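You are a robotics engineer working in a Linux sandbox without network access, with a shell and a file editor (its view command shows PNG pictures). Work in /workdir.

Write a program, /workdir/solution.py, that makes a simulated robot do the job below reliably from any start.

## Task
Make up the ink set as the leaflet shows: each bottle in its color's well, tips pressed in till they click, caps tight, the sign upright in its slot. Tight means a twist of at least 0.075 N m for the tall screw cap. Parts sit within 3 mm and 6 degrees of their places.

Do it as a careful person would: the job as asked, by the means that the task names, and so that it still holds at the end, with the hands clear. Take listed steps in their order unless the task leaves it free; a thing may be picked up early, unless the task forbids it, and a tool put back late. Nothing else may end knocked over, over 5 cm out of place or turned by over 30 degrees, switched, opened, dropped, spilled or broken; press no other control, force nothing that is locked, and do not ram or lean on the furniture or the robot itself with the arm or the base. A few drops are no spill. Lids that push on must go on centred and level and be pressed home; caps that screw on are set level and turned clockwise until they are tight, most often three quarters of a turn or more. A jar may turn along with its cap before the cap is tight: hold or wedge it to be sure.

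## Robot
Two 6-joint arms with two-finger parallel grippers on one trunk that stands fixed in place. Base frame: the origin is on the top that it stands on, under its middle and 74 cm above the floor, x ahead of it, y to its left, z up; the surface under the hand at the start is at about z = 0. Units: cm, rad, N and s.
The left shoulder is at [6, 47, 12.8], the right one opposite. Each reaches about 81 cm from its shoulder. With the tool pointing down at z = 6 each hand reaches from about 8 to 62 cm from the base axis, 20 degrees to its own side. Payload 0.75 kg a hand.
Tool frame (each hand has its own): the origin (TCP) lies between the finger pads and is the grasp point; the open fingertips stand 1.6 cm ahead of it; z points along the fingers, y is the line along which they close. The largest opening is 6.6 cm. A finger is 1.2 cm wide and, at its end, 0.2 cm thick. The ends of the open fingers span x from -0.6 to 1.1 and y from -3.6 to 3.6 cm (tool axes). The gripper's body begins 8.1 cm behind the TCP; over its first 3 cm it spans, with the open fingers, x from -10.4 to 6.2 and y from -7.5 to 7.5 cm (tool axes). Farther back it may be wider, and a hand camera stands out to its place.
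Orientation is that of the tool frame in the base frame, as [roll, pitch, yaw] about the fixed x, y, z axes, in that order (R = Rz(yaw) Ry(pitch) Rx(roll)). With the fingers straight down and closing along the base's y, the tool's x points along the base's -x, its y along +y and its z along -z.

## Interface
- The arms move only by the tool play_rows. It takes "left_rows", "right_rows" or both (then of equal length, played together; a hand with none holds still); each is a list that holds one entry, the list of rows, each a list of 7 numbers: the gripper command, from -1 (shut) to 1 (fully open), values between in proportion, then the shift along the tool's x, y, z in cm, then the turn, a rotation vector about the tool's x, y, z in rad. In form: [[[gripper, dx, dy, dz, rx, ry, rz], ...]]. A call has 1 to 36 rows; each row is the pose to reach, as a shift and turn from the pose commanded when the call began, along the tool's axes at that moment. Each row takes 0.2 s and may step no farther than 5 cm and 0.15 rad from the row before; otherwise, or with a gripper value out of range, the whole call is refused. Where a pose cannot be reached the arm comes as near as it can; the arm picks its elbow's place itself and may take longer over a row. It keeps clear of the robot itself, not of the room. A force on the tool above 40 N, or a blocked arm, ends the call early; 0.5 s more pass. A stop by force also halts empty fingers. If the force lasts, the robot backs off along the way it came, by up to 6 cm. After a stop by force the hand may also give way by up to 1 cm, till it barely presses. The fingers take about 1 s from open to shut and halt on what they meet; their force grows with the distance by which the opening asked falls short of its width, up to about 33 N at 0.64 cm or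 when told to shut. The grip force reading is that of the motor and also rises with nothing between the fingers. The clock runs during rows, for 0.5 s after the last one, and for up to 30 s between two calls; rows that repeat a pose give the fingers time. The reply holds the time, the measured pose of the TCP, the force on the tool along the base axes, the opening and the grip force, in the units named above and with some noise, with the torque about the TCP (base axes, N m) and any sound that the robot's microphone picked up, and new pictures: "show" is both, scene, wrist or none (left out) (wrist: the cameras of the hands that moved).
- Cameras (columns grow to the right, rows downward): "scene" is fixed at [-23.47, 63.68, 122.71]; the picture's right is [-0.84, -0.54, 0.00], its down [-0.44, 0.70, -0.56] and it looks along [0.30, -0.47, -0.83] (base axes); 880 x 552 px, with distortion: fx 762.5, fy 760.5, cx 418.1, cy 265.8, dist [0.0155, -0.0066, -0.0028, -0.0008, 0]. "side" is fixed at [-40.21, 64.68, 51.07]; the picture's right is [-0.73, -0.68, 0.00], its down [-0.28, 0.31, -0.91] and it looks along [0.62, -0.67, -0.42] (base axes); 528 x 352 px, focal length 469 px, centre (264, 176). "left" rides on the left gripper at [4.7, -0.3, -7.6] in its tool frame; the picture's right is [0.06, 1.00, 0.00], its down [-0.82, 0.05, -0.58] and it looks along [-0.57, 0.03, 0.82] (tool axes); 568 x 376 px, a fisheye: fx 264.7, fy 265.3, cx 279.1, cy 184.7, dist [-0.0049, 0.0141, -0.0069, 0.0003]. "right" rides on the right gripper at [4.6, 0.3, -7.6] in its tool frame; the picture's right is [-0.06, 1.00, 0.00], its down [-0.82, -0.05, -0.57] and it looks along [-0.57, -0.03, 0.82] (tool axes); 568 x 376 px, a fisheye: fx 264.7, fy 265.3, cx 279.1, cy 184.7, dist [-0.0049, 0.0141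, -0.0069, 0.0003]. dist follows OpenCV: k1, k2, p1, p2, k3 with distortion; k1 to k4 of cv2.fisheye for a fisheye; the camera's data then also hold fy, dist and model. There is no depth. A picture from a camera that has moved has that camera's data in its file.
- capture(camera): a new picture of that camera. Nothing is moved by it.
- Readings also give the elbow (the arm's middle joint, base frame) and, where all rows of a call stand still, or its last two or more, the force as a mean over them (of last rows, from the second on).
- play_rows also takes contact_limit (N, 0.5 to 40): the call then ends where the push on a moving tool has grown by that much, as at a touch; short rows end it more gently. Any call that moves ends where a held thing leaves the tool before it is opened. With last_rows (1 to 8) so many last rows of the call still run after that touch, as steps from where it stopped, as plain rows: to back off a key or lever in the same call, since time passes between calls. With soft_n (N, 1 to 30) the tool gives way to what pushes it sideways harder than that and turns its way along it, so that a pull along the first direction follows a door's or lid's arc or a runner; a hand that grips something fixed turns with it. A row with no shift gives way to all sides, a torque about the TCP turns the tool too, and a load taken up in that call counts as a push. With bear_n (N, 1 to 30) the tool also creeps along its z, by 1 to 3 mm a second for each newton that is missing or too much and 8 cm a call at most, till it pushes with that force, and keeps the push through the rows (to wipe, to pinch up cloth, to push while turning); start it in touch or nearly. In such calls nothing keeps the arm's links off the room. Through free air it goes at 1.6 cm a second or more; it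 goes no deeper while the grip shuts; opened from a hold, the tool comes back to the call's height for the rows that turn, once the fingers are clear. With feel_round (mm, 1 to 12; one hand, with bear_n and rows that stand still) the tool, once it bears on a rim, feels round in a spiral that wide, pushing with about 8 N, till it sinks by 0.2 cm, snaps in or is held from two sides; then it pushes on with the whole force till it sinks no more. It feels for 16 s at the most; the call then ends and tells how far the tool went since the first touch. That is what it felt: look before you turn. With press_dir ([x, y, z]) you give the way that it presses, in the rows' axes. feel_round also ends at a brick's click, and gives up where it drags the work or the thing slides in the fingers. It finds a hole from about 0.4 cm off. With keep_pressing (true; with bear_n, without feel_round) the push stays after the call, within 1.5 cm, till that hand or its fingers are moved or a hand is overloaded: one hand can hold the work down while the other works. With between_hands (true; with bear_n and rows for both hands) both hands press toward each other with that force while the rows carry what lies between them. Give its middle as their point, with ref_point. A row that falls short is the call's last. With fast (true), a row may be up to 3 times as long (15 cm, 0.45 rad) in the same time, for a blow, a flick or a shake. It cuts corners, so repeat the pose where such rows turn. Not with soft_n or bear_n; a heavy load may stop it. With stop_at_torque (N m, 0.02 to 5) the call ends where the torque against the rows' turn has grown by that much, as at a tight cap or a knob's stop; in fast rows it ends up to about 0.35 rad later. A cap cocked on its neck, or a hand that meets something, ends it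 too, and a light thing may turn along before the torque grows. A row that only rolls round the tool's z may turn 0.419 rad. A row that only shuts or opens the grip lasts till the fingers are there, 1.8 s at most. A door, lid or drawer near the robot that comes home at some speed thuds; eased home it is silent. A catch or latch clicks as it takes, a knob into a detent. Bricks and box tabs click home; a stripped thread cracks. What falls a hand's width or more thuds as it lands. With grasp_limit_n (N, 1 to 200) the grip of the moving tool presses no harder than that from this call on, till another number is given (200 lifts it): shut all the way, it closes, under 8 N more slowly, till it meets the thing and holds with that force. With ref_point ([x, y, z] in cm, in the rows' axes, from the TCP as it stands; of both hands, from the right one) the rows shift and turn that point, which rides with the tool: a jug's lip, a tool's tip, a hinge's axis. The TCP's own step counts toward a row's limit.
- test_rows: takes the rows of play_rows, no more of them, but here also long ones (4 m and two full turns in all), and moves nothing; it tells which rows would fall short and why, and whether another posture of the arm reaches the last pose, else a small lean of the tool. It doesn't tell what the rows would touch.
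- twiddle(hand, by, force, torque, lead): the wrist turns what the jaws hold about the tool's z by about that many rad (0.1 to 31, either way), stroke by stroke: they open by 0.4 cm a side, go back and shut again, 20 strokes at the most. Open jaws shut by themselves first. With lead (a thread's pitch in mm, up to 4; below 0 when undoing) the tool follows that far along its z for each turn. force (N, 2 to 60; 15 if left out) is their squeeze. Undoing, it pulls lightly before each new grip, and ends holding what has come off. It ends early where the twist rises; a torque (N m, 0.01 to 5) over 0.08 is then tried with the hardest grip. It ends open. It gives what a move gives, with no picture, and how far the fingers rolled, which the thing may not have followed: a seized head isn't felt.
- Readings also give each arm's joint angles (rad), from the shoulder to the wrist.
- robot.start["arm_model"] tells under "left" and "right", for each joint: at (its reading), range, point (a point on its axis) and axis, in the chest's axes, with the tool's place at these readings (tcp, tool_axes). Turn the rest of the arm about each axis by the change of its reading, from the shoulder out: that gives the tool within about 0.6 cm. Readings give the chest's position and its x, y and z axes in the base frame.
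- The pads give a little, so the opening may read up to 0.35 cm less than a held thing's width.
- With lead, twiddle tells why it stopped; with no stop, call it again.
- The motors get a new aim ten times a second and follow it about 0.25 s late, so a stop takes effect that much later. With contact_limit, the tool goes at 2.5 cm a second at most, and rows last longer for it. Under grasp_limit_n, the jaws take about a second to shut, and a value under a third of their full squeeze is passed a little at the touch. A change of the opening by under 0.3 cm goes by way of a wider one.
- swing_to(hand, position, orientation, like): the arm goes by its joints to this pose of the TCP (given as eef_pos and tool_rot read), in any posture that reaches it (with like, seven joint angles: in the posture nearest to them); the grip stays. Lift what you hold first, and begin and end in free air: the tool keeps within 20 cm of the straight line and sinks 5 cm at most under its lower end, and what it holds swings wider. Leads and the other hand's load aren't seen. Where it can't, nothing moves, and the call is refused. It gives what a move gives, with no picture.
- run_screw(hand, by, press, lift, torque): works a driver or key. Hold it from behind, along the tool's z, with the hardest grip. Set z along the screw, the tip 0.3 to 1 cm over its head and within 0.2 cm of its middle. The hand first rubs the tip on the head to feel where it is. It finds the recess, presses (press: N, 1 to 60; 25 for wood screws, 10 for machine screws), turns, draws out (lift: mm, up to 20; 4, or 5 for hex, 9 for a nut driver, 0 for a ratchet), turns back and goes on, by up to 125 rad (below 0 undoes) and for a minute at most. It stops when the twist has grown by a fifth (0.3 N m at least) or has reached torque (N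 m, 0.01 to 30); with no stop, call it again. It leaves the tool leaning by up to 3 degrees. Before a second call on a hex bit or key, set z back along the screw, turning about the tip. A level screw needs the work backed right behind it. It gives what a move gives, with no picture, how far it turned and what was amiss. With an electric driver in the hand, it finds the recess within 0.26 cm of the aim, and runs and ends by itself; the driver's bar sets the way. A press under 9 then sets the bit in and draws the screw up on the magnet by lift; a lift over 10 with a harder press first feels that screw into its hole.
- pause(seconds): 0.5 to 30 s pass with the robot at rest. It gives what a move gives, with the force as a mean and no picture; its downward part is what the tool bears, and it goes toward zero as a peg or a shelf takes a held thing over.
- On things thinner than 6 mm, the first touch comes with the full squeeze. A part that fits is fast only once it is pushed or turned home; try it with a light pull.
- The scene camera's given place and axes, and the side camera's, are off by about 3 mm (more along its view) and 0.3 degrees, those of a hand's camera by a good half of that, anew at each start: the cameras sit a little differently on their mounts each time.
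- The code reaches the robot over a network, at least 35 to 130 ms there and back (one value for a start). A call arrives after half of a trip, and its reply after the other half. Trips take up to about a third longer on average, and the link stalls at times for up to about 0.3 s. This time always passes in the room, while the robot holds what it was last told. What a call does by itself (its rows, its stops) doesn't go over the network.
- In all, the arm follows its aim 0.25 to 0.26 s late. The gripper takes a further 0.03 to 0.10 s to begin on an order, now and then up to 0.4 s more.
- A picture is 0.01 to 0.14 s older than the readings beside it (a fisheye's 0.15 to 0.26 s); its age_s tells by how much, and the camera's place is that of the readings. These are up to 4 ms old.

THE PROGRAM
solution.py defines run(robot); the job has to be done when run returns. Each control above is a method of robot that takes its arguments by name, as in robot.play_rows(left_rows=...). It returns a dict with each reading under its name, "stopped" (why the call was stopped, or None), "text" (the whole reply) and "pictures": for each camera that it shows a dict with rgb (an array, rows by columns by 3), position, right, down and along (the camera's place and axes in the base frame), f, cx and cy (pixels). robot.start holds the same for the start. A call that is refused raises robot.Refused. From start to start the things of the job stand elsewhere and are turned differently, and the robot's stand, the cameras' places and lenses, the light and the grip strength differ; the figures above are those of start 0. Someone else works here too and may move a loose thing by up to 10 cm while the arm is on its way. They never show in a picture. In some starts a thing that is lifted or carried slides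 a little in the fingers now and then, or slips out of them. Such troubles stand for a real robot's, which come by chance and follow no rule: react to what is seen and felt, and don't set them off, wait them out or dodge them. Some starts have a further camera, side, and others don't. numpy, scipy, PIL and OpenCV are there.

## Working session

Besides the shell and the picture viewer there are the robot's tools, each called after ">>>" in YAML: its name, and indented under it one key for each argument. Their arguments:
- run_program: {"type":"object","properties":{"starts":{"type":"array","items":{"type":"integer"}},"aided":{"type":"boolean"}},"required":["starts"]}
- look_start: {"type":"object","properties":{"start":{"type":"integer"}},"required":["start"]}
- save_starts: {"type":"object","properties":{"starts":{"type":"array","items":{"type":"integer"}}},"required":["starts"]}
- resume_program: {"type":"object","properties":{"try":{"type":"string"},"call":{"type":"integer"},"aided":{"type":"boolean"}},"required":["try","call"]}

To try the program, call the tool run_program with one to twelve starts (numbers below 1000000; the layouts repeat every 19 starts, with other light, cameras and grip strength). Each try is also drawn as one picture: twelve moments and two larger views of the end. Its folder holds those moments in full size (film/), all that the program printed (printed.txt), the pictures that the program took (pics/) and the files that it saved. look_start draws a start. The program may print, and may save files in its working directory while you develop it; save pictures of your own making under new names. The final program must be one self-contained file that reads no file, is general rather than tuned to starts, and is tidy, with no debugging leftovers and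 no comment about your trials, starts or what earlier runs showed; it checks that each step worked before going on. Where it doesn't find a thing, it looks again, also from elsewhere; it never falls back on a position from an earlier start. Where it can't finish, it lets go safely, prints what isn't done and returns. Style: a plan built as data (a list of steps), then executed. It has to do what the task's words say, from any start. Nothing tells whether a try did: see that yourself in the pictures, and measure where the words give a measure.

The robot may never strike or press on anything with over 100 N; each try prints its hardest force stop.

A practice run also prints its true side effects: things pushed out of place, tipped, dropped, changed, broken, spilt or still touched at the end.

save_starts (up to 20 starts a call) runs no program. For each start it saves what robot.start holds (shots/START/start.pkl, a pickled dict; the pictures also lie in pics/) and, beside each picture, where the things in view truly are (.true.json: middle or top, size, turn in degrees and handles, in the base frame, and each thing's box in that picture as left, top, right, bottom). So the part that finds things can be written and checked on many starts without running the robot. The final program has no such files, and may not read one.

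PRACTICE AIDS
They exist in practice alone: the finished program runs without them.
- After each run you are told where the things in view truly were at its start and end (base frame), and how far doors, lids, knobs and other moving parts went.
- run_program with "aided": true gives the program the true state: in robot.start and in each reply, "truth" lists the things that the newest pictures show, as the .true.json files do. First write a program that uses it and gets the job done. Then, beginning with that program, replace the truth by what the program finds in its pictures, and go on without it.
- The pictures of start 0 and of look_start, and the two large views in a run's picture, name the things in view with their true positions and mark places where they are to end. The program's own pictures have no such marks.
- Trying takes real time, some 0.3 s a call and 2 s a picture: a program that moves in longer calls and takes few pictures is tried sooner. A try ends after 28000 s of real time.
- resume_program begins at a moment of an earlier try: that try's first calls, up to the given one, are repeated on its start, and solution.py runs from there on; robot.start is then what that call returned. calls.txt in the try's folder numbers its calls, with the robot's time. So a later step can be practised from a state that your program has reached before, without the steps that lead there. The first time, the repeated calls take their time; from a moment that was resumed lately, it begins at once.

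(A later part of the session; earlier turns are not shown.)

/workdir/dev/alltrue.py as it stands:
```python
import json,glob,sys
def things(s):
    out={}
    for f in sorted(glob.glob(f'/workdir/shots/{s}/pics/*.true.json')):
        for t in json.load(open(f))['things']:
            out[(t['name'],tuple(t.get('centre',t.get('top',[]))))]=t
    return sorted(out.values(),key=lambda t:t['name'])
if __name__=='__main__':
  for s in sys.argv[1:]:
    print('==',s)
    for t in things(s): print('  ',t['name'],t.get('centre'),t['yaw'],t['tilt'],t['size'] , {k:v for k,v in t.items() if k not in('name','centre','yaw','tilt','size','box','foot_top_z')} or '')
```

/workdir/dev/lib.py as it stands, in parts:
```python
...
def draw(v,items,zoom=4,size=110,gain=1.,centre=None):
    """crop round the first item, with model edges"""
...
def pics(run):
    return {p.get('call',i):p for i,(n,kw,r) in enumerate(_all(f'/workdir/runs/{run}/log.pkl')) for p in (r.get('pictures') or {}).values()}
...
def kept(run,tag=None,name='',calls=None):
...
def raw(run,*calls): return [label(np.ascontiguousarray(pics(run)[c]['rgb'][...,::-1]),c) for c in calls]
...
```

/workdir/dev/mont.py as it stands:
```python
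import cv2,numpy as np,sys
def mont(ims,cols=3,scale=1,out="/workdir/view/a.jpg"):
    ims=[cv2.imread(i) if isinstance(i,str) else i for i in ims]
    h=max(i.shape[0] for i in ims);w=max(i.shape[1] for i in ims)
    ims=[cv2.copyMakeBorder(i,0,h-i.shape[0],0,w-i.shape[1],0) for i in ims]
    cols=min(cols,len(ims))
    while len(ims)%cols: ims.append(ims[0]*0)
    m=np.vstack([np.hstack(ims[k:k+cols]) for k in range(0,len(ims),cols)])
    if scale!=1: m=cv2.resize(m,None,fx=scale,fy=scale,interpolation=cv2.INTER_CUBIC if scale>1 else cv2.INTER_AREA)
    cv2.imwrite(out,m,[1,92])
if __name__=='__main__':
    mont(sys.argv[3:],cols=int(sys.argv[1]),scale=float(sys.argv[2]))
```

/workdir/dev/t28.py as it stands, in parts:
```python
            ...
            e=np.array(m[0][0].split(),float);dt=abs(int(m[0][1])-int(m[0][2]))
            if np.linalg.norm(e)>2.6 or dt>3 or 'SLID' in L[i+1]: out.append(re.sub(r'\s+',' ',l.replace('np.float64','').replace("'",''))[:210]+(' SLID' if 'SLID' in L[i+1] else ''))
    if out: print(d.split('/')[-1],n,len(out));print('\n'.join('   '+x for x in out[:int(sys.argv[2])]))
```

```bash
cd /workdir/dev; cat src/p4_*.py
```

```text
# ---------------------------------------------------------------------------------------------
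# Finding parts
# ---------------------------------------------------------------------------------------------

def relative_change(inside, outside):
    return (inside - outside) / (np.maximum(inside, outside).mean(-1, keepdims=True) + 25)


def cap_contrast(inside, outside):
    return np.clip(-relative_change(inside, outside).mean(-1) / 0.45, 0, 1) * is_dark(inside) * is_plain(inside)


def tip_contrast(inside, outside):
    change = relative_change(inside, outside)
    return np.clip(np.maximum(change.mean(-1) / 0.15, (change[..., 2] - change[..., 0]) / 0.2), 0, 1) * is_white(inside)


def bottle_contrast(colour):
    def contrast(inside, outside):
        hue, saturation, _ = to_hsv(inside)
        inked = (np.abs(wrapped(hue - colour.hue, 360)) < colour.width) * np.clip(saturation / 0.2 - 1.2, 0, 1)
        return np.clip(np.linalg.norm(relative_change(inside, outside), axis=-1) / 0.3, 0, 1) * inked
    return contrast


def is_white(rgb):
    return is_pale(rgb) & (rgb[..., 2] > 0.82 * rgb[..., 0])


def is_plain(rgb):
    return np.ptp(rgb, axis=-1) < 12 + 0.3 * rgb.max(-1)


class Part:
    """One thing of the set: how it looks, and where it is while that is known."""

    def __init__(self, name, kind, edges, contrast, sure):
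        self.name, self.kind, self.edges, self.contrast, self.sure = name, kind, edges, contrast, sure
        self.pose = self.lost_at = None
        self.fitted, self.turned = False, 0.0

    @property
    def middle(self):
        return middle_of(self.kind, self.pose)


def blob_scores(views, part, cells, others):
    """For each spot, how well something of the part's size and colour, with edges all round, stands out there."""
    points = np.c_[cells, floor_height(cells) + part.kind.radius + 0.3]
    totals, weights = np.zeros((2, len(cells))), np.full(len(cells), 4.0)
    for view in views:
        seen = np.flatnonzero(view.scale(points) > 4)
        seen = seen[view.sees(points[seen], view.blockers(others))]
        pixels, scale = view.project(points[seen])[:, None], view.scale(points[seen])
        spokes = part.kind.radius * scale[:, None, None] * circle(1, 0, 12)[:, :2]
        inside = sample(view.image, pixels + 0.4 * spokes[:, ::2]).mean(1, keepdims=True)
        contrast = part.contrast(inside, sample(view.image, pixels + 1.8 * spokes))
        grain = sample(view.grain, pixels + spokes)
        totals[0, seen] += scale * np.sort(np.minimum(contrast[:, :6], contrast[:, 6:]))[:, :4].mean(1)
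        totals[1, seen] += scale * (np.linalg.norm(grain, axis=-1).mean(1) - np.linalg.norm(grain.mean(1), axis=-1))
        weights[seen] += scale
    return (totals / weights).prod(0)


def outline_scores(views, model, pose, offsets, others):
    """How well a model's outline shows with the pose shifted by each offset, and how much of it is in sight."""
    total, weight = np.zeros(len(offsets)), 0.0
    for view in views:
        outlines, blockers = model(apply(inverse(pose), view.eye)), view.blockers(others)
        worth = min(view.scale(pose[:3, 3]), 20) / sum(len(edges.points) for edges in outlines)
        for edges in outlines:
            points, normals = apply(pose, edges.points), edges.normals @ pose[:3, :3].T
            seen = view.sees(points, blockers)
            points, normals = points[seen], normals[seen]
            outward = unit(view.project(points + 0.01 * normals) - view.project(points))
            doubled = np.c_[outward[:, 0] ** 2 - outward[:, 1] ** 2, 2 * outward.prod(1)]
            pixels = view.project(points + offsets[:, None])
            match = (sample(view.grain, pixels) * doubled).sum(-1)
            total += worth * np.where(edges.inside(sample(view.image, pixels - 2 * outward)), match, 0).sum(1)
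            weight += worth * len(points)
    return total / (weight + 2), weight


def flat_grid(reach_x, reach_y, step):
    lines = [np.arange(-reach, reach + step / 2, step) for reach in (reach_x, reach_y, 0)]
    return np.array(list(itertools.product(*lines)))


Sighting = namedtuple("Sighting", "pose score weight")


def middle_of(kind, pose):
    return apply(pose, Z * kind.height / 2)


def best_near(views, part, pose, pivot, turns, offsets, others, toll=0.2):
    """The best of a pose's shifted and then turned variants.  The farther off one is, the better it has to fit."""
    choices = []
    for vector in turns:
        swing = shift(*pivot) @ turn(vector) @ shift(*-pivot)
        scores = outline_scores(views, part.edges, swing @ pose, offsets @ swing[:3, :3].T, others)[0]
        scores -= toll * np.hypot(np.linalg.norm(offsets, axis=1), 4 * np.linalg.norm(vector))
        choices.append((scores.max(), swing @ shift(*offsets[scores.argmax()]) @ pose))
    return max(choices, key=lambda choice: choice[0])[1]


def fitted(views, part, guess, pivot, spread, others):
    pose = fit_bodies(views, [Body(part.edges, guess, spread)], pivot, others).poses[0]
    scores, weight = outline_scores(views, part.edges, pose, np.zeros((1, 3)), others)
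    return Sighting(pose, scores[0], weight)


def open_at_foot(views, pose, others):
    """How much speaks for a cap being open at this pose's foot, as an open end is much darker than its rim."""
    evidence = 0.0
    for view, (z, outward) in itertools.product(views, ((0, -1), (CAP.height, 1))):
        end, rim = (apply(pose, circle(radius, z, 12)) for radius in (0.4, 1.05))
        if outward * unit(view.eye - end[0]) @ pose[:3, 2] > 0.33 and view.sees(end, view.blockers(others)).all():
            inside, around = (np.median(sample(view.image, view.project(points))) + 1 for points in (end, rim))
            trust = min(around / 10, 1) * np.clip(view.scale(end[0]) / 6 - 1.3, 0, 1)
            evidence += outward * trust * np.clip((inside / around - 0.65) / 0.3, -1, 1)
    return evidence


def refined(views, part, pose, others, doubt=0.3):
    """Fit a part that rests within about this distance of a pose."""
    if part.kind is SIGN:
        pivot, spread = pose[:3, 3], [0.08, 0.1, 0.03, 0.003, 0.015, 0.012]
        turns, offsets = np.outer(np.arange(-0.14, 0.15, 0.02), Y), flat_grid(0, 0.3, 0.1)
    else:
        pivot, spread = middle_of(part.kind, pose), [0.06, 0.06, 0.03, 0, 0, 0.04]
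        yaws = [0] if is_upright(pose) and part.kind is not BOTTLE else np.linspace(-0.4, 0.4, 5) * doubt
        turns, offsets = np.outer(yaws, Z), flat_grid(doubt, doubt, 0.06)
    guess = best_near(views, part, pose, pivot, turns, offsets, others)
    return fitted(views, part, guess, pivot, np.diag(spread), others)


def fit_in_hand(views, part, pose, tool, others, swivel=0.006):
    """Fit a part that the tool holds about at this pose."""
    spread = np.kron(np.eye(2), tool[:3, :3]) * [0.07, 0.015, 0.07, 0.002, swivel, 0.002]
    return fitted(views, part, pose, apply(tool, part.kind.pad), spread, others)


def slid_in_hand(views, part, pose, tool, others):
    """Fit a held part that may have slid and turned between the pads."""
    turns = np.outer(np.linspace(-1.4, 1.4, 15) / part.kind.height, tool[:3, 1])
    offsets = flat_grid(0.8, 0.8, 0.08)[:, :2] @ tool[:3, [0, 2]].T
    guess = best_near(views, part, pose, apply(tool, part.kind.pad), turns, offsets, others)
    return fit_in_hand(views, part, guess, tool, others, swivel=0.02)


def examine(views, part, spot, others):
    """The resting pose near a spot in which the part fits the pictures best."""
    kind, found = part.kind, []
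    point = np.array([*spot, floor_height(spot) + kind.radius])
    views = [view for view in views if view.sees(point[None], view.blockers(others))[0]]
    views = sorted(views, key=lambda view: -view.scale(point))[:5]
    ways = [(standing(*spot), 4 if kind is BOTTLE else 1, kind.radius),
            (lying(kind, *spot, 0), 8 if kind is CAP else 16, kind.height / 2)]
    for (pose, count, reach), level in itertools.product(ways, np.unique(floor_height(point + circle(1.2, 0)))):
        pose = raised(pose, level - floor_height(spot))
        turns, offsets = np.outer(ANY_TURN[:count], Z), flat_grid(reach + 0.3, kind.radius, kind.radius / 5)
        guess = best_near(views[:3], part, pose, point, turns, offsets, others, toll=0)
        found.append(refined(views, part, guess, others))
    best = max(found, key=lambda sighting: sighting.score)
    if kind is CAP and open_at_foot(views, best.pose, others) < 0:
        return best._replace(pose=best.pose @ shift(z=CAP.height) @ turn(X * np.pi))
    return best


def peaks(scores, cells, apart, least):
    scores = scores.copy()
    while scores.max(initial=0) > least:
        best = cells[scores.argmax()]
        yield best, scores.max()
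        scores[np.linalg.norm(cells - best, axis=1) < apart] = 0


def clear_of(solids, cells, margin):
    points = np.c_[cells, floor_height(cells) + 0.4]
    return cells[np.all([Obstacles([solid]).distances(points)[0] > margin for solid in solids], axis=0)]


def sightings(views, part, cells, others, count):
    """The likeliest resting poses of a part on these cells, best first, scored by outline and blob together."""
    cells, found = clear_of(others, cells, 0.7 * part.kind.radius), []
    for spot, blob in itertools.islice(peaks(blob_scores(views, part, cells, others), cells, 2.5, 0.02), count):
        sighting = examine(views, part, spot, others)
        found.append(sighting._replace(score=sighting.score + blob / 2))
    return sorted(found, key=lambda sighting: -sighting.score)
```

```bash
cd /workdir/dev; W=230 ./tr 041_start126 724 856 'follow| view |settle|push|tray' | sed 's/np.float64//g'
```

```text
[724 1110s] STEP purple cap tight cpu 108
[724 1110s] PICK cap right tilt -7 cost 1.91 [-18.21 -31.73 2.07] U -> [3.46 -7. 8.72] U
[724 1110s] travel left 0 0 1.9 [0.1 -0.45 1.9 0. 1.6 0.]
[725 1115s] travel right 0 0 1.9 [1.12 -0.21 2.32 0.04 1.13 -0.05]
[727 1119s] confirm cap 0.6 16 [0.27 0.59 0.06 0. 0. 0.09] err[-0.3 0.1 -0.2] tilt 0/0 
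[729 1122s] confirm cap 0.53 20 [-0.3 0.56 0.1 0. 0. 0.] err[-0.6 0.7 -0.1] tilt 0/0 
[733 1126s] closed cap 2.33
[733 1126s] slip [-0.92 0.24 -0.49 -0.13 -0.01 -0.21]
[734 1128s] travel right 0 0 1.4 [0.98 0.63 0.83 -0.03 1.54 -2.54]
[736 1133s] inhand cap ((0.73), '[0.18 0.01 -0.55 -0. 0.14 -0.]') 12 err[-0. -0.4 -0.7] tilt 0/0 err[0. -0.4 -0.1] tilt 0/0 
[738 1136s] inhand cap ((0.64), '[-0.18 0.02 -0.17 0.01 0.01 0.]') 12 err[-0.4 -0.2 -0.2] tilt 1/1 err[-0.6 -0.3 -0.1] tilt 1/1 
[746 1144s] LOWERED cap [-0.02 -0.03 0.] [-1.74 -1.54 5.39 0.38 0.5 0.08]
[749 1147s] inhand cap ((0.56), '[-0.9 0.03 -0.79 0. 0.04 0.]') ((0.69), '[4.77 0.02 -1.23 0.01 8.95 0.]') 9 err[-0.2 -0.1 -0.5] tilt 0/6 err[-1.1 -0.5 0.2] tilt 0/6 
[764 1162s] LOWERED cap [-0.01 -0.03 0.] [1.47 1.27 15.13 0.66 -0.15 0.]
[767 1166s] inhand cap ((0.47), '[-0.68 0.05 -0.54 0. 0.03 0.]') ((0.71), '[3.67 0.02 -1.56 0.01 5.85 0.]') 11 err[-0.3 -0. -0.9] tilt 0/3 err[-1. -0.4 -0.5] tilt 0/3 
[767 1166s] SLID
[783 1182s] LOWERED cap [-0.04 -0.02 0.] [3.86 1. 13.3 1.41 1.04 -0.68]
[786 1185s] inhand cap ((0.54), '[-0.58 0.01 -0.55 0. 0.03 0.]') 11 err[-0.4 -0.2 -1.6] tilt 6/7 err[-1. -0.5 -1.1] tilt 6/7 
[801 1201s] LOWERED cap [-0.01 -0.07 0.] [2.06 0.74 11.94 -0.02 -1.14 -0.18]
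[804 1204s] inhand cap ((0.56), '[0.42 0.03 0.32 0.01 0. 0.]') ((0.72), '[-0.25 0. -2.84 0. -5.56 -0.]') 11 err[-0.7 -1. -1.8] tilt 1/8 err[-0.2 -0.8 -2.1] tilt 1/8 
[820 1220s] LOWERED cap [-0. 0.01 0.] [2.16 -0.06 8.91 0.17 0.41 -0.68]
[823 1223s] inhand cap ((0.52), '[-0.41 -0.01 -0.68 0. 0.08 0.]') ((0.68), '[-0.81 0.05 -4.35 0.01 -5.38 0.]') 10 err[-0.4 -0.8 -3.8] tilt 0/6 err[-0.9 -1. -3.2] tilt 0/6 
[839 1239s] LOWERED cap [-0.08 -0.06 0.] [1.83 0.39 9.48 0.25 -0.66 -0.48]
[842 1242s] inhand cap ((0.48), '[-0.01 0.01 0.05 0. -0.01 0.]') ((0.71), '[-0.66 0.02 -5.26 0.01 -8.07 0.]') 11 err[-0.7 -0.5 -4.1] tilt 1/11 err[-0.7 -0.5 -4.2] tilt 1/11 
[842 1242s] SLID
```

```bash
cd /workdir/dev; W=200 ./tr 041_start126 736 767 ' view |tray' | sed 's/np.float64//g' | cut -c1-190; cat > t40.py <<'E'
from lib import *
r='041_start126'
mont([cv2.resize(x[100:376,130:440],None,fx=1.6,fy=1.6) for x in raw(r,736,738,749,767,786,804)],3)
E
python t40.py
```

```text
[736 1133s] inhand cap ((0.73), '[0.18 0.01 -0.55 -0. 0.14 -0.]') 12 err[-0. -0.4 -0.7] tilt 0/0 err[0. -0.4 -0.1] tilt 0/0 
[737 1135s] follow right 3 [1.89 15.48 -21.06 -0.89 11.39 2.45] [0.49 2.28 -1.85]
[738 1136s] inhand cap ((0.64), '[-0.18 0.02 -0.17 0.01 0.01 0.]') 12 err[-0.4 -0.2 -0.2] tilt 1/1 err[-0.6 -0.3 -0.1] tilt 1/1 
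[738 1136s] settle [-0.93 -2.45 -11.68 -0.92 0.51 -0.08] 2.2
[739 1137s] follow right 1 [-3.31 -10.5 35.06 0.15 -16.57 -2.68] [-0.75 -4.33 -5.2]
[739 1137s] settle [0.78 4.37 -1.04 0.44 -0.22 -0.08] 4.5
[740 1138s] follow right 1 [-1.02 -0.44 1.94 3.01 -6.87 -0.39] [0.47 0.81 -0.27]
[740 1138s] settle [-0.5 -1.03 -0.25 -0.93 -0.03 -0.12] 1.1
[741 1139s] follow right 1 [0.02 -0.93 -1.08 0.32 8.05 0.42] [-0.8 -1.11 0.67]
[741 1139s] settle [1.02 1.19 -0.78 -0.42 -0.39 -0.05] 1.6
[742 1140s] follow right 1 [-0.3 0.84 -0.71 0.38 -4.65 -0.81] [0.65 0.85 -0.12]
[742 1140s] settle [-0.57 -1.14 -0.84 -0.98 -0.05 -0.12] 1.2
[743 1141s] follow right 1 [0.37 -0.29 0.9 -2.4 -3.8 0.71] [0.53 0.33 -0.02]
[743 1141s] settle [-0.55 -0.49 -0.7 -0.8 -0. -0.1] 0.7
[744 1142s] push 0.38 N 2.3 [-0.23 0.8 10.19 3.66 0.94 0.07] [-2.09 -1.9] [5.5, 8.4, 10.6] 2.33
[745 1143s] push 0.39 N 5.7 [-0.35 1.22 9.8 3.76 0.78 -0.05] [-1.99 -1.83] [4.8, 6.8, 10.2] 2.33
[746 1144s] push 0.43 N 9.4 [0.13 0.89 11.77 3.17 -1.54 0.43] [-2.07 -1.7] [3.1, 5.5, 12.7] 2.33
[746 1144s] LOWERED cap [-0.02 -0.03 0.] [-1.74 -1.54 5.39 0.38 0.5 0.08]
[748 1146s] follow right 3 [0.61 1.58 10.67 3.25 8.96 -4.38] [-2.93 -2.77 -4.57]
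[749 1147s] inhand cap ((0.56), '[-0.9 0.03 -0.79 0. 0.04 0.]') ((0.69), '[4.77 0.02 -1.23 0.01 8.95 0.]') 9 err[-0.2 -0.1 -0.5] tilt 0/6 err[-1.1 -0.5 0.2] tilt 0/6 
[749 1147s] settle [4.67 2.89 -10.94 -0.26 0.11 -0.03] 5.9
[750 1148s] follow right 1 [0.04 -2.35 3.05 -4.22 3.9 0.48] [-0.1 -1.62 0.26]
[750 1148s] settle [-0.23 1.37 -11.1 -0.59 0.68 0.04] 1.7
[751 1150s] follow right 1 [0.05 1.82 -6.97 -0.92 4.22 -0.14] [0.46 0.41 1.18]
[751 1150s] settle [-0.63 -0.61 -7.43 -0.61 0.47 0.02] 0.5
[752 1150s] follow right 1 [-0.93 -5.17 1.67 0.06 -14.52 -0.43] [1.76 1.83 2.63]
[752 1150s] settle [-2.61 -2.77 -6.79 -1.18 0.84 -0.01] 3.5
[753 1152s] follow right 1 [-0.01 -5.44 -1.08 -2.91 -7.41 0.28] [1.39 1.09 3.53]
[753 1152s] settle [-1.77 -1.52 -6.87 -0.86 0.63 0.04] 2.0
[754 1153s] follow right 1 [0.27 -5.44 -0.54 -2.94 -4.82 0.66] [0.93 0.64 3.29]
[754 1153s] settle [-1.27 -1.01 -6.86 -0.71 0.52 0.07] 1.3
[755 1154s] follow right 1 [0.2 -7.12 2.89 -2.56 -6.44 1.94] [0.68 0.34 3.13]
[755 1154s] settle [-1.02 -0.71 -6.78 -0.71 0.52 0.17] 1.0
[756 1155s] follow right 1 [0.55 -3.32 -4.6 -0.92 9.08 -0.15] [-0.56 -0.66 3.1]
[756 1155s] settle [0.46 0.57 -6.73 -0.25 0.15 0.18] 1.1
[757 1156s] follow right 1 [-2.59 -6.01 1.35 4.04 1.21 -0.18] [0.2 -0.82 2.75]
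[757 1156s] settle [-0.18 0.48 -6.59 -0.49 0.04 0.31] 0.7
[758 1157s] follow right 1 [-0.03 -4.84 -0.67 0.1 -0.16 -0.04] [0.08 0.13 2.85]
[758 1157s] settle [-0.28 0.33 -6.48 -0.51 0.04 0.31] 0.6
[759 1158s] follow right 1 [-0.45 -3.77 -2.85 0.9 0.88 -5.49] [0.28 0.29 2.94]
[759 1158s] settle [-0.55 0.01 -6.45 -0.51 0.02 0.03] 0.5
[760 1159s] follow right 1 [-0.46 -4.93 -0.59 -0.7 -3.9 -0.78] [0.8 0.51 2.97]
[760 1159s] settle [-1.44 -0.61 -6.47 -0.67 0.18 -0.] 1.3
[761 1160s] follow right 1 [0.17 -4.01 -2.59 -3.49 -0.52 0.23] [0.84 0.19 3.08]
[762 1161s] push -0.0 N 0.5 [-0.2 4.54 -8.29 0.88 7.1 -1.92] [0.04 0.2] [-6.9, -10.1, 9.1] 2.29
[763 1162s] push 0.02 N 4.4 [0.89 3.85 -5.76 -1.27 0.95 0.78] [0.41 0.98] [2.2, 2.2, 19.0] 2.29
[764 1162s] push 0.03 N 8.2 [0.47 3.35 -4.67 -0.05 -0.75 0.22] [0.45 1.13] [6.9, 8.6, 25.0] 2.29
[764 1162s] LOWERED cap [-0.01 -0.03 0.] [1.47 1.27 15.13 0.66 -0.15 0.]
[766 1164s] follow right 1 [0.69 9.38 9.12 5.25 0.52 -1.46] [-2.21 -0.8 -8.13]
[767 1166s] inhand cap ((0.47), '[-0.68 0.05 -0.54 0. 0.03 0.]') ((0.71), '[3.67 0.02 -1.56 0.01 5.85 0.]') 11 err[-0.3 -0. -0.9] tilt 0/3 err[-1. -0.4 -0.5] tilt 0/3 
[767 1166s] SLID
[767 1166s] settle [-1.44 -0.82 -6.87 -2.68 5.32 -0.18] 1.4
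```

View /workdir/view/a.jpg

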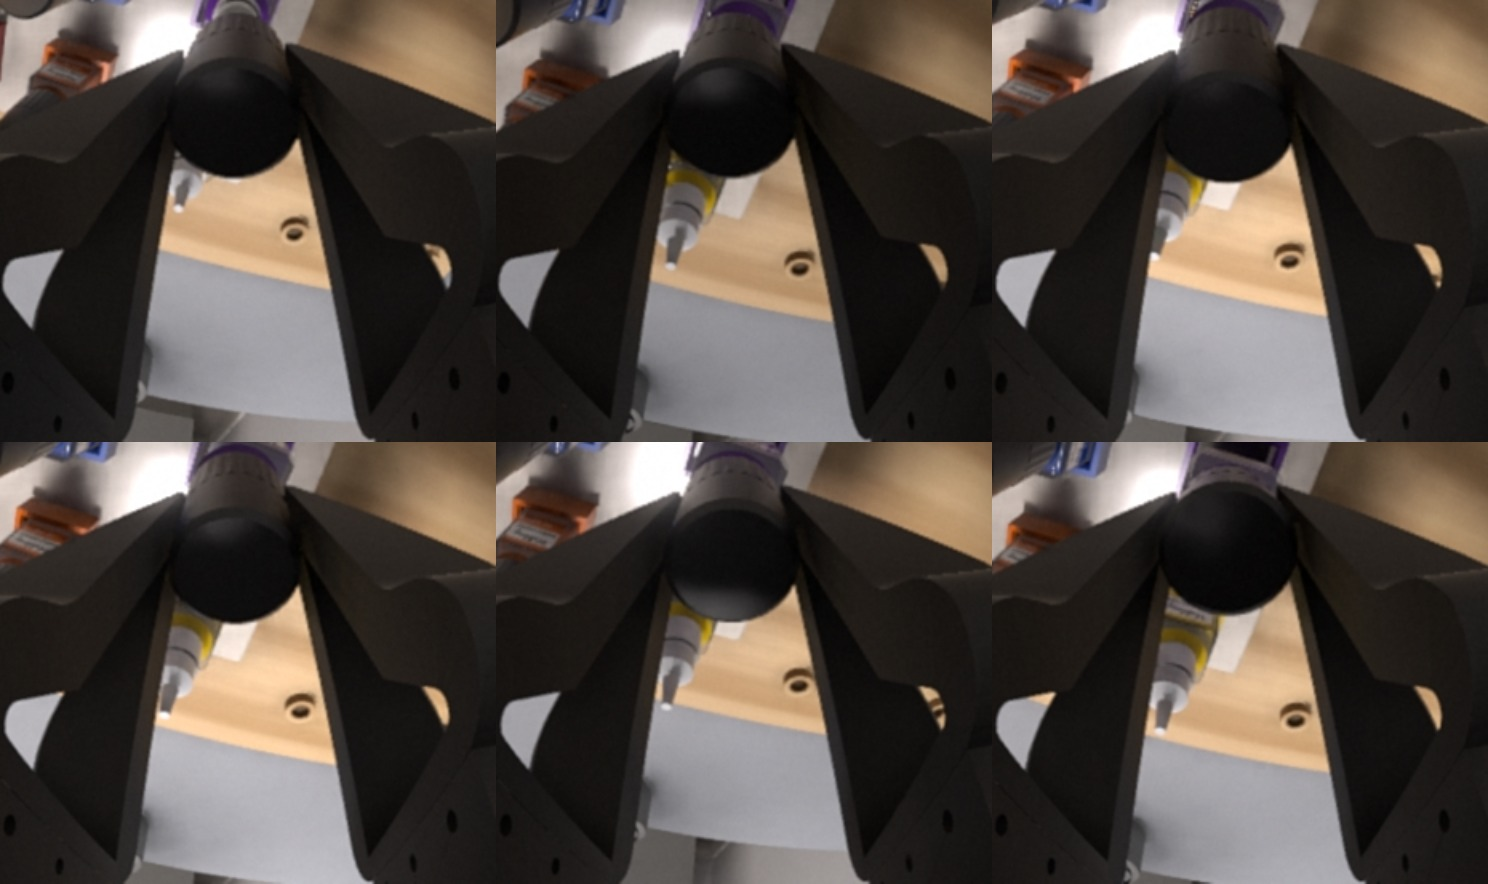

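```bash
cd /workdir/dev; cat > t41.py <<'E'
import glob,re,sys,numpy as np
tot={}
for f in sorted(sum([glob.glob(f'/workdir/runs/{g}_*/trace.txt') for g in sys.argv[1:]],[])):
    L=open(f).read().splitlines();cur=[];snap=False;name=None;ih=None
    def flush():
        global cur
        if cur:
            k=cur[0][0].split()[-1];t=tot.setdefault(k,[0,0]);t[0]+=1
            if len(cur)>1 or (k=='tip' and not cur[-1][3]):
                t[1]+=1;print(f.split('/')[-2],cur[0][1],cur[0][0],len(cur),' | '.join(f'{c[2]} {"snap" if c[3] else ""} ih{c[4]}' for c in cur[:3]))
        cur=[]
    for l in L:
        l=re.sub(r' +',' ',l).replace('[ ','[').replace(' ]',']')
        if 'snap' in l: snap=True
        if ' inhand ' in l: ih=l[l.rfind('err')+3:].strip();snap=False
        if 'PICK' in l or 'STEP' in l: flush()
        m=re.match(r'\[(\d+) .*LOWERED (.*?) (\[.*?\]) (\[.*?\])',l)
        if m and m[3]!='[0. 0. 0.]': cur.append((m[2],m[1],np.round([float(x) for x in m[4][1:-1].split()][:3],1),snap,ih))
    flush()
print(tot)
E
python t41.py 03[0-6] 041 | sed -E 's/ +/ /g' | cut -c1-230
```

```text
030_start106 188 orange bottle 7 [0.4 0.1 1. ] ih[-0. -0.1 1.3] tilt 2/1 | [-0.5 2.3 18.3] ih[0.7 -0.1 1.1] tilt 2/1 | [-0.9 -0.6 13.9] ih[0.5 -0.5 1.6] tilt 1/0
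033_start106 829 sign 3 [-0. 0. 11.6] ih[0.1 -0.4 -0.4] tilt 2/2 | [-0.4 -0.5 10.4] ih[-0. 0.7 -3.9] tilt 2/2 | [-1.4 -0.2 2.2] ih[0.2 -0.3 -1.7] tilt 2/2
034_start106 915 sign 14 [-0.9 1. 11.4] ih[-0.3 0.3 -0.9] tilt 1/1 | [-0. -0.4 12. ] ih[-0.2 0.3 -1.] tilt 1/1 | [-0.1 0.4 11.6] ih[0.1 -0.2 -0.2] tilt 1/1
035_start106 870 sign 14 [-0.8 0.3 9.2] ih[0.3 -0.1 -0.2] tilt 2/2 | [-0.2 -0.1 6.6] ih[-0.1 0.2 2.9] tilt 2/2 | [-0.7 0.6 6.1] ih[0.2 0.3 5.1] tilt 2/2
035_start106 1117 sign 3 [-1.2 0.6 7.4] ih[0.5 -0.3 -0.8] tilt 2/2 | [0.2 0.2 9.5] ih[0.3 0.3 -3.2] tilt 2/2 | [-1. 0.9 1. ] ih[0.5 0.3 -0.7] tilt 2/2
035_start106 1227 sign 2 [-0.5 0.4 9.4] ih[0.5 0.3 -0.1] tilt 2/2 | [0.4 0.3 0.6] ih[-0.8 1. -0.6] tilt 1/2
036_start108 110 blue bottle 2 [-0.9 0.8 13.9] ih[-0.2 -0.7 1.1] tilt 2/2 | [-1.1 0.8 1.3] ih[-0.4 -0.5 0.4] tilt 1/2
036_start108 147 orange bottle 2 [-0.5 0.3 13.5] ih[0.6 -0.1 0.4] tilt 2/2 | [-0.6 0.5 1. ] ih[0.2 0.2 0.1] tilt 2/1
036_start109 142 blue bottle 2 [-1.2 0.9 13.7] ih[-0.3 0.1 0.1] tilt 1/2 | [-1.1 0.9 0.1] ih[-0.3 -0. 0.5] tilt 2/2
036_start109 201 purple bottle 10 [-0.4 0.9 13.6] ih[-0.6 0.7 1.2] tilt 1/1 | [-0.3 0.9 10.7] ih[-0.4 0.7 1.4] tilt 0/1 | [ 0.7 0.2 13.9] ih[-0.2 0.9 1.1] tilt 1/2
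036_start109 542 cap 2 [-0.1 -1. 8. ] ih[-1.2 -2.6 2.1] tilt 2/2 | [-0.6 -1.1 0.9] ih[-0.7 -3.5 2.1] tilt 2/0
036_start110 81 red bottle 5 [-0.3 0.2 11.6] ih[0.2 -1.3 -1.4] tilt 2/2 | [-0.4 0.1 11.7] ih[-0.3 -0.5 -1.6] tilt 2/2 | [ 0. -0.2 11.4] ih[0.3 -1. -1.5] tilt 1/2
036_start110 154 blue bottle 2 [-0.1 0. 13.1] ih[0.5 -0. -0.] tilt 2/1 | [-0.4 0.2 -0.8] ih[0.1 0.3 -0.5] tilt 1/1
036_start110 192 orange bottle 2 [-0.5 1.2 15. ] ih[0.2 -0. 10.2] tilt 1/1 | [0.1 0.4 1.5] ih[-0.5 0.2 10.4] tilt 1/0
036_start110 256 yellow bottle 10 [-0.7 -0.8 11.7] ih[0.2 -2.1 -2.1] tilt 1/1 | [-0. 1.4 13.9] ih[-0. -1.6 -2.3] tilt 1/1 | [ 0.8 0.3 13.4] ih[-0.5 -1.6 -2.] tilt 1/1
036_start111 98 red bottle 2 [-0.3 1.3 14.5] ih[-0.1 1. 1.7] tilt 2/1 | [0.1 0.7 1.7] ih[-0. 1. 1.9] tilt 2/1
036_start111 156 orange bottle 4 [ 0.2 0.3 13.5] ih[0.2 -0.3 0.2] tilt 2/1 | [ 0.3 -1.2 17.5] ih[-0.2 0.1 0.2] tilt 2/2 | [-0.7 0.7 13.9] ih[0.2 -0.3 0.3] tilt 2/2
036_start111 770 sign 6 [-0.6 -0.7 13.9] ih[-0.7 -0.3 1.] tilt 7/7 | [-1.1 -0.2 12.6] ih[-0.2 0.3 0.4] tilt 6/6 | [-1.1 -2.5 12.4] ih[0.1 0.9 0.4] tilt 6/6
036_start112 68 green bottle 2 [-0.3 0.4 12.4] ih[0.2 -0.6 -0.7] tilt 2/2 | [-0.4 1.4 -0.2] ih[0. 0. -0.3] tilt 2/2
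036_start112 155 orange bottle 3 [-1.3 0.8 14.4] ih[0.2 -0.2 0.7] tilt 1/1 | [-0.7 1. 14. ] ih[0.6 -0.4 0.7] tilt 2/1 | [-0.4 0.5 0.9] ih[0.7 -0.5 0.3] tilt 1/1
036_start112 721 sign 2 [-0.5 0.3 11.4] ih[0.2 0. 0.7] tilt 2/3 | [0.6 0.3 0.1] ih[-0.3 0.1 0.6] tilt 3/3
036_start113 197 orange bottle 4 [-1.8 0.9 13.9] ih[0.3 -0.8 0.5] tilt 2/2 | [-2.1 1.1 13.8] ih[0.3 -0.3 -0.5] tilt 2/1 | [-1.5 1.1 13.4] ih[-0.2 -0.2 0.3] tilt 1/1
036_start113 254 purple bottle 2 [-0.6 1.3 12.8] ih[-0.2 0.5 0.3] tilt 1/1 | [-0.5 1.3 0.6] ih[-0.6 1.2 0.8] tilt 1/1
036_start113 581 cap 2 [ 1.8 -3.6 4.5] ih[-0.2 0.7 -0.7] tilt 1/3 | [ 0.1 -3.2 -2.1] ih[-0.2 -0.3 -2.] tilt 1/7
036_start120 82 green bottle 3 [-0.8 -0.5 11.6] ih[0.4 -1.6 -0.9] tilt 2/2 | [-0.9 0.4 11.8] ih[-0.6 -1.4 -1.3] tilt 1/2 | [-0.9 -0.1 -1.8] ih[0.1 -1.6 -1.2] tilt 1/2
036_start120 211 purple bottle 5 [-1.1 1.3 13.6] ih[-0.1 -1. -1.1] tilt 1/2 | [-0.8 0.8 13. ] ih[0.1 -0.9 -0.8] tilt 0/1 | [-1.1 0.2 12.2] ih[0.2 -0.5 -0.9] tilt 1/2
036_start120 286 yellow bottle 2 [ 0.2 0.1 15. ] ih[-0.2 -0.8 0.2] tilt 1/1 | [ 0.2 -0.5 -0.1] ih[-0.2 -0.9 0.3] tilt 2/2
036_start120 828 sign 2 [-2.9 2.5 5.4] ih[-0.8 0.6 -1.2] tilt 2/2 | [ 1. 2.1 -1.1] ih[-1.2 0.3 -0.9] tilt 2/2
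036_start123 89 red bottle 2 [-0. -0.6 12.3] ih[0.5 -0.2 -0.8] tilt 2/2 | [0.2 1. 0. ] ih[-0.2 -0. -1.] tilt 1/2
036_start123 153 orange bottle 4 [ 0.1 0.5 12.7] ih[0.4 -0.7 -1.] tilt 1/1 | [-0.5 0.8 12.8] ih[0.5 -0.6 -0.4] tilt 1/1 | [ 0.2 1.1 12.7] ih[0. -0.3 -0.3] tilt 1/0
036_start123 484 cap 2 [0.2 1.1 5.9] ih? | [-0.4 -0.7 0.4] ih?
041_start114 376 tip 1 [ 0.7 -1.6 -0.9] ih[-0. 1.6 -6.4] tilt 2/1
041_start114 602 cap 2 [0.1 0.4 6.8] ih? | [ 0.4 -0.1 0.9] ih?
041_start115 68 green bottle 2 [ 0.7 1.4 17.1] ih[0.3 2.2 3.3] tilt 1/1 | [0. 2. 3.] ih[-0.2 2. 2.6] tilt 2/1
041_start115 125 blue bottle 3 [ 0. 1.6 12.8] ih[-1.1 -0.3 -0.6] tilt 1/1 | [-0.2 0.9 11.5] ih[-1.3 -0.2 -1.4] tilt 1/1 | [-0.4 1.4 -1.2] ih[-0.7 -0.5 -1.3] tilt 1/1
041_start115 250 yellow bottle 3 [-0.4 -0.9 10.9] ih[-0. 0. 0.1] tilt 1/2 | [ 0.4 -0.7 14.7] ih[-0. -1.2 0.7] tilt 2/2 | [-0.2 -0.9 -0.4] ih[0.1 -0.5 -0.6] tilt 2/2
041_start116 147 orange bottle 2 [-0.3 1. 14.3] ih[0.4 0.2 1.] tilt 1/1 | [-0.2 0.6 2.6] ih[0.1 0. 2.] tilt 1/1
041_start116 212 yellow bottle 8 [-0.8 1.1 10.5] ih[0.6 -1. -0.3] tilt 1/1 | [-0.6 0.9 13.9] ih[0.8 -0.9 0.4] tilt 1/1 | [-0.6 1. 13.6] ih[0.2 -0.3 0.2] tilt 2/1
041_start117 120 red bottle 2 [-1.5 0.7 13.4] ih[-0.5 0.7 -0.4] tilt 2/2 | [ 0.2 1. -0.5] ih[0.1 0.5 0.1] tilt 2/2
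041_start117 183 orange bottle 4 [-0.6 0.8 12.9] ih[-0.5 0.1 -0.4] tilt 2/1 | [-0.4 0.5 8.3] ih[-0.3 -0.6 -0.6] tilt 1/1 | [-0.7 0.6 12.4] ih[-0.7 -0.6 -1.2] tilt 1/1
041_start117 271 yellow bottle 2 [-0.2 0.6 13.3] ih[-0.1 0.1 0.5] tilt 1/1 | [0.3 0.4 1.8] ih[-1.1 0.1 -0.2] tilt 1/1
041_start118 95 red bottle 2 [ 0. 0.6 12.4] ih[-0.1 0. -0.1] tilt 2/2 | [0. 1.2 0.1] ih[-0.1 0.5 -0.1] tilt 1/1
041_start118 135 blue bottle 5 [-1. 1.3 14.1] ih[-0.7 -0.5 0.2] tilt 1/1 | [-0.5 -0.2 6. ] ih[-0.4 -0.5 0.3] tilt 1/1 | [ 0.1 0.4 12.6] ih[-0.3 -0.7 -0.] tilt 1/1
041_start118 203 orange bottle 5 [-0.9 1.2 12.3] ih[-0.2 -0.5 -0.3] tilt 1/1 | [-0.6 1.6 12.8] ih[0.4 0.3 -0.5] tilt 1/1 | [-0.3 0.5 12. ] ih[0.4 0.1 -0.5] tilt 1/1
041_start118 303 yellow bottle 14 [ 0.1 0.6 14.2] ih[-0.5 -1.3 0.4] tilt 1/1 | [-0.3 -0.6 12.9] ih[-0.2 -0.5 -0.3] tilt 2/1 | [ 0.2 2.2 15.6] ih[-0.3 -0.8 -0.3] tilt 1/1
041_start119 91 red bottle 2 [-0.1 1.3 14. ] ih[0.5 0.6 1.1] tilt 2/1 | [0.1 1.1 1.3] ih[0.7 0.3 0.7] tilt 2/1
041_start119 154 orange bottle 5 [ 0.1 0.2 13.9] ih[0.8 -0.4 1.1] tilt 1/1 | [-0.4 0.1 13.6] ih[0.6 0.2 0.2] tilt 1/1 | [-0.6 1. 14.4] ih[-0.3 -0.3 0.6] tilt 1/1
041_start119 637 cap 2 [-0. -0.6 6.6] ih[-0.8 -0.1 0.3] tilt 1/1 | [-1. -0.1 0.1] ih[-1. 0. 0.] tilt 1/1
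041_start119 771 sign 2 [ 0.9 1. 11.2] ih[0.4 -0.3 -0.] tilt 2/2 | [-0.6 3.2 0.3] ih[0.2 -0.4 0.] tilt 3/3
041_start121 143 orange bottle 2 [-0.9 -0.9 13.3] ih[-0.2 0.6 0.4] tilt 1/1 | [-1.4 -1.1 -0. ] ih[-0.3 0.1 -0.7] tilt 1/1
041_start121 182 purple bottle 2 [-0.2 1.3 14.6] ih[-0.1 -0.5 1.1] tilt 0/1 | [-0.3 0.4 4.8] ih[-0.2 0.3 0.6] tilt 1/1
041_start122 62 green bottle 2 [-0.5 1.5 13.8] ih[0.7 -0.1 0.8] tilt 1/1 | [0. 0.7 0.8] ih[0.6 0.3 1.1] tilt 1/1
041_start122 124 blue bottle 2 [-1.8 0.6 12.5] ih[-0.1 -2.2 -1.5] tilt 1/1 | [-1.3 0.6 5.4] ih[0.3 -1.1 -2.1] tilt 0/0
041_start124 74 green bottle 6 [-0.6 0.4 12.8] ih[0.5 0.3 -0.8] tilt 2/2 | [-0.6 1.3 12.7] ih[-0.3 0.8 -0.1] tilt 1/2 | [-0.5 1.4 13.2] ih[-0.3 0.5 -0.1] tilt 1/1
041_start124 206 orange bottle 6 [-0.6 -0.8 13.9] ih[-0.1 0.2 0.] tilt 2/1 | [-0.3 -0.5 12. ] ih[-0.3 -0.3 -0.] tilt 1/1 | [-0.4 -0.6 13. ] ih[-0.8 0.1 0.6] tilt 1/1
041_start124 286 purple bottle 3 [-1. 2. 14.5] ih[0. -0.3 0.7] tilt 1/1 | [-1.2 2. 14.2] ih[-0.1 -0.1 0.7] tilt 1/1 | [-0.2 1.4 5.7] ih[0.2 -0.1 0.5] tilt 1/1
041_start124 333 yellow bottle 3 [-0.9 1.5 14.4] ih[0.3 -0.1 0.2] tilt 1/1 | [-0.8 1.2 7.6] ih[0.2 -0.4 0.5] tilt 0/0 | [0.1 0.3 0.6] ih[0.6 -0.6 -0.1] tilt 1/1
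041_start124 457 tip 1 [-1.1 -3.4 3.3] ih[-0.1 2. -2.2] tilt 1/2
041_start125 96 red bottle 10 [-1. -0.5 13.1] ih[-0.7 0.2 1.] tilt 2/1 | [-1. -0.2 8.3] ih[-0.2 -0.6 0.6] tilt 2/0 | [-1. -0.3 13.2] ih[-0.4 0.3 0.5] tilt 2/1
041_start125 205 blue bottle 3 [-0.3 1.4 14.4] ih[0.4 0.3 1.4] tilt 2/2 | [-0.8 -0. 14.3] ih[0.9 0.9 1.2] tilt 1/1 | [0.3 0.6 0.9] ih[0.2 0.6 1.4] tilt 2/2
041_start125 278 purple bottle 2 [ 0.5 0.1 13.9] ih[0.2 0.6 1.3] tilt 1/1 | [-0.5 -0. 0.6] ih[0.8 0.9 0.5] tilt 1/1
041_start126 85 red bottle 2 [-0.2 0.6 13.3] ih[0.3 -0.7 -0.4] tilt 2/2 | [-0.4 0.5 -0.4] ih[0.5 -0.8 -0.5] tilt 2/2
041_start126 123 blue bottle 2 [-0.4 0.6 14.1] ih[-0.1 0.3 2.3] tilt 1/1 | [ 0.1 -0.3 2.4] ih[-0.3 0.9 1.9] tilt 1/1
041_start126 160 orange bottle 7 [-0.3 -0.2 12.6] ih[0.5 -0.7 -1.2] tilt 2/1 | [ 0.4 0.1 11.7] ih[0.8 -0.6 -0.8] tilt 1/0 | [ 0.5 -0.4 11.8] ih[0.2 -1.2 -0.5] tilt 2/1
041_start126 257 purple bottle 3 [-1. 1.5 11.6] ih[0.3 0.9 1.2] tilt 1/1 | [-0.5 1.7 12.5] ih[0.5 0.6 0.8] tilt 0/1 | [-0.1 0.8 0.6] ih[-0.2 0.5 0.8] tilt 1/1
041_start126 301 yellow bottle 5 [ 0.1 0.3 12.4] ih[0.2 -1.3 -0.8] tilt 1/1 | [ 0.1 -0.6 11.2] ih[0.1 -1. -0.4] tilt 2/2 | [-0.5 1.3 13.2] ih[0.3 -1.2 -1.5] tilt 1/1
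041_start126 746 cap 13 [-1.7 -1.5 5.4] ih[-0.6 -0.3 -0.1] tilt 1/1 | [ 1.5 1.3 15.1] ih[-1.1 -0.5 0.2] tilt 0/6 | [ 3.9 1. 13.3] ih[-1. -0.4 -0.5] tilt 0/3
041_start132 118 red bottle 3 [-2.3 1.8 14. ] ih[-0.2 -0.8 -0.3] tilt 2/2 | [-1.5 0.6 12.7] ih[-0.3 -0.8 -0.3] tilt 2/1 | [-2.7 1.4 -0.6] ih[0. -0.9 -0.1] tilt 1/1
041_start132 215 orange bottle 2 [-1.9 0.8 14.3] ih[0.1 -0.6 0.4] tilt 2/1 | [-1.7 0.7 0.7] ih[-0. -0.1 1.] tilt 1/1
041_start132 280 yellow bottle 3 [-1.1 0.3 14.7] ih[-0.9 -0.2 1.3] tilt 1/0 | [-1.2 0.8 14.5] ih[-0.6 -0.7 2.] tilt 1/0 | [-1.7 0.9 1.8] ih[-1.1 -0.8 1.2] tilt 1/1
041_start132 819 sign 3 [-1. -1.1 6.2] ih[-0.4 0.4 -0.1] tilt 2/2 | [ 0.9 -1.1 9.7] ih[-0.3 -0.1 -1.1] tilt 2/2 | [ 0. -0.8 -0.4] ih[-0.6 0.4 -0.9] tilt 2/3
{'bottle': [122, 53], 'sign': [34, 10], 'tip': [117, 2], 'cap': [107, 6]}
```

```bash
cd /workdir/dev; grep "sighting tip\|search tip\|TROUBLE\|PICK tip\|PICK cap" ../runs/041_start125/trace.txt | sed -E 's/ +/ /g' | cut -c1-150 | head -40; cat > t40.py <<'E'
from lib import *
r='041_start125'
print(sorted(pics(r))[:30])
ims=[]
for k in kept(r,'confirm','tip',[324,326]):
    ims.append(draw(k.views[0],[(k.part.edges,k.after)],4,110))
mont(ims+raw(r,324,341),2)
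E
python t40.py
```

```text
[37 96s] sighting tip [-9.49 7.6 2.81] U False 0.68 49 err[0.1 0. 0.1] tilt 0/0
[37 96s] sighting tip [ 9.62 -34.41 1.61] U False 0.59 26 err[ 0.2 -1.1 0.1] tilt 0/0
[37 96s] sighting tip [ 16.02 -15.03 2.79] U False 0.56 35 err[ 0.2 -0.3 -0.1] tilt 0/0
[37 96s] sighting tip [ 15.51 -22.75 2.8 ] U False 0.56 32 err[ 0.1 -0.5 0. ] tilt 0/0
[37 96s] sighting tip [-15.06 24.92 0.75] L False 0.42 29 err?
[37 96s] sighting tip [-15.08 25.02 0.75] L False 0.37 44 err?
[37 96s] search tip 2 [-15.06 24.92 0.75] 2
[43 152s] search tip 2 [-15.08 25.02 0.75] 2
[49 175s] sighting tip [-14.99 23.62 1.94] L True 0.39 67 err?
[49 175s] sighting tip [ 1.06 -32.49 1.63] U False 0.26 34 err?
[49 175s] search tip 1 [ 1.06 -32.49 1.63] 1
[54 199s] sighting tip [ 1.11 -32.43 1.59] U True 0.39 48 err?
[322 508s] PICK tip left tilt 60 cost 4.1 [-14.95 23.62 1.94] L -> [ 2. 20. 1.2] U
[333 524s] TROUBLE the tip was not between the fingers 
[339 530s] sighting tip [-15.62 25.37 1.95] L False 0.49 6 err?
[339 530s] search tip 1 [-15.62 25.37 1.95] 1
[344 548s] sighting tip [-15.24 25.01 0.74] L True 0.4 31 err?
[344 548s] PICK tip left tilt 0 cost 1.75 [-9.48 7.59 2.81] U -> [3.43 7.01 8.72] U
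[368 590s] PICK tip right tilt 23 cost 2.65 [ 16.03 -15.02 2.79] U -> [-3.42 6.99 8.72] U
[393 624s] PICK tip right tilt 7 cost 2.34 [ 15.49 -22.88 2.8 ] U -> [ 3.46 -0.01 8.72] U
[418 655s] PICK tip right tilt 7 cost 2.09 [ 1.04 -32.46 1.59] U -> [-3.4 0.02 8.72] U
[441 684s] PICK tip right tilt 0 cost 1.82 [ 9.54 -34.49 1.61] U -> [ 3.38 -6.95 8.72] U
[466 715s] TROUBLE the tip cannot be gripped as it seems to lie 
[471 722s] sighting tip [-15.68 25.36 1.95] L False 0.47 6 err?
[471 722s] search tip 1 [-15.68 25.36 1.95] 1
[476 738s] sighting tip [-15.24 25.09 0.75] L True 0.38 31 err?
[476 738s] TROUBLE the tip cannot be gripped as it seems to lie 
[482 753s] sighting tip [-15.63 25.31 1.95] L False 0.49 6 err?
[482 753s] search tip 1 [-15.63 25.31 1.95] 1
[487 770s] sighting tip [-15.26 25.08 0.74] L True 0.4 31 err?
[487 770s] TROUBLE the tip cannot be gripped as it seems to lie 
[493 785s] sighting tip [-15.62 25.36 1.95] L False 0.49 6 err?
[493 785s] search tip 1 [-15.62 25.36 1.95] 1
[498 802s] sighting tip [-15.35 25.11 0.75] L True 0.37 31 err?
[498 802s] TROUBLE the tip cannot be gripped as it seems to lie 
[504 817s] sighting tip [-15.62 25.31 1.95] L False 0.49 6 err?
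[504 817s] search tip 1 [-15.62 25.31 1.95] 1
[509 834s] sighting tip [-15.34 24.77 0.75] L True 0.42 31 err?
[509 834s] TROUBLE the tip cannot be gripped as it seems to lie 
[515 850s] sighting tip [-15.62 25.31 1.95] L False 0.49 6 err?
[0, 3, 5, 7, 9, 11, 13, 15, 17, 20, 22, 24, 26, 28, 30, 32, 33, 35, 37, 40, 43, 46, 49, 52, 54, 57, 59, 64, 66, 79]
```

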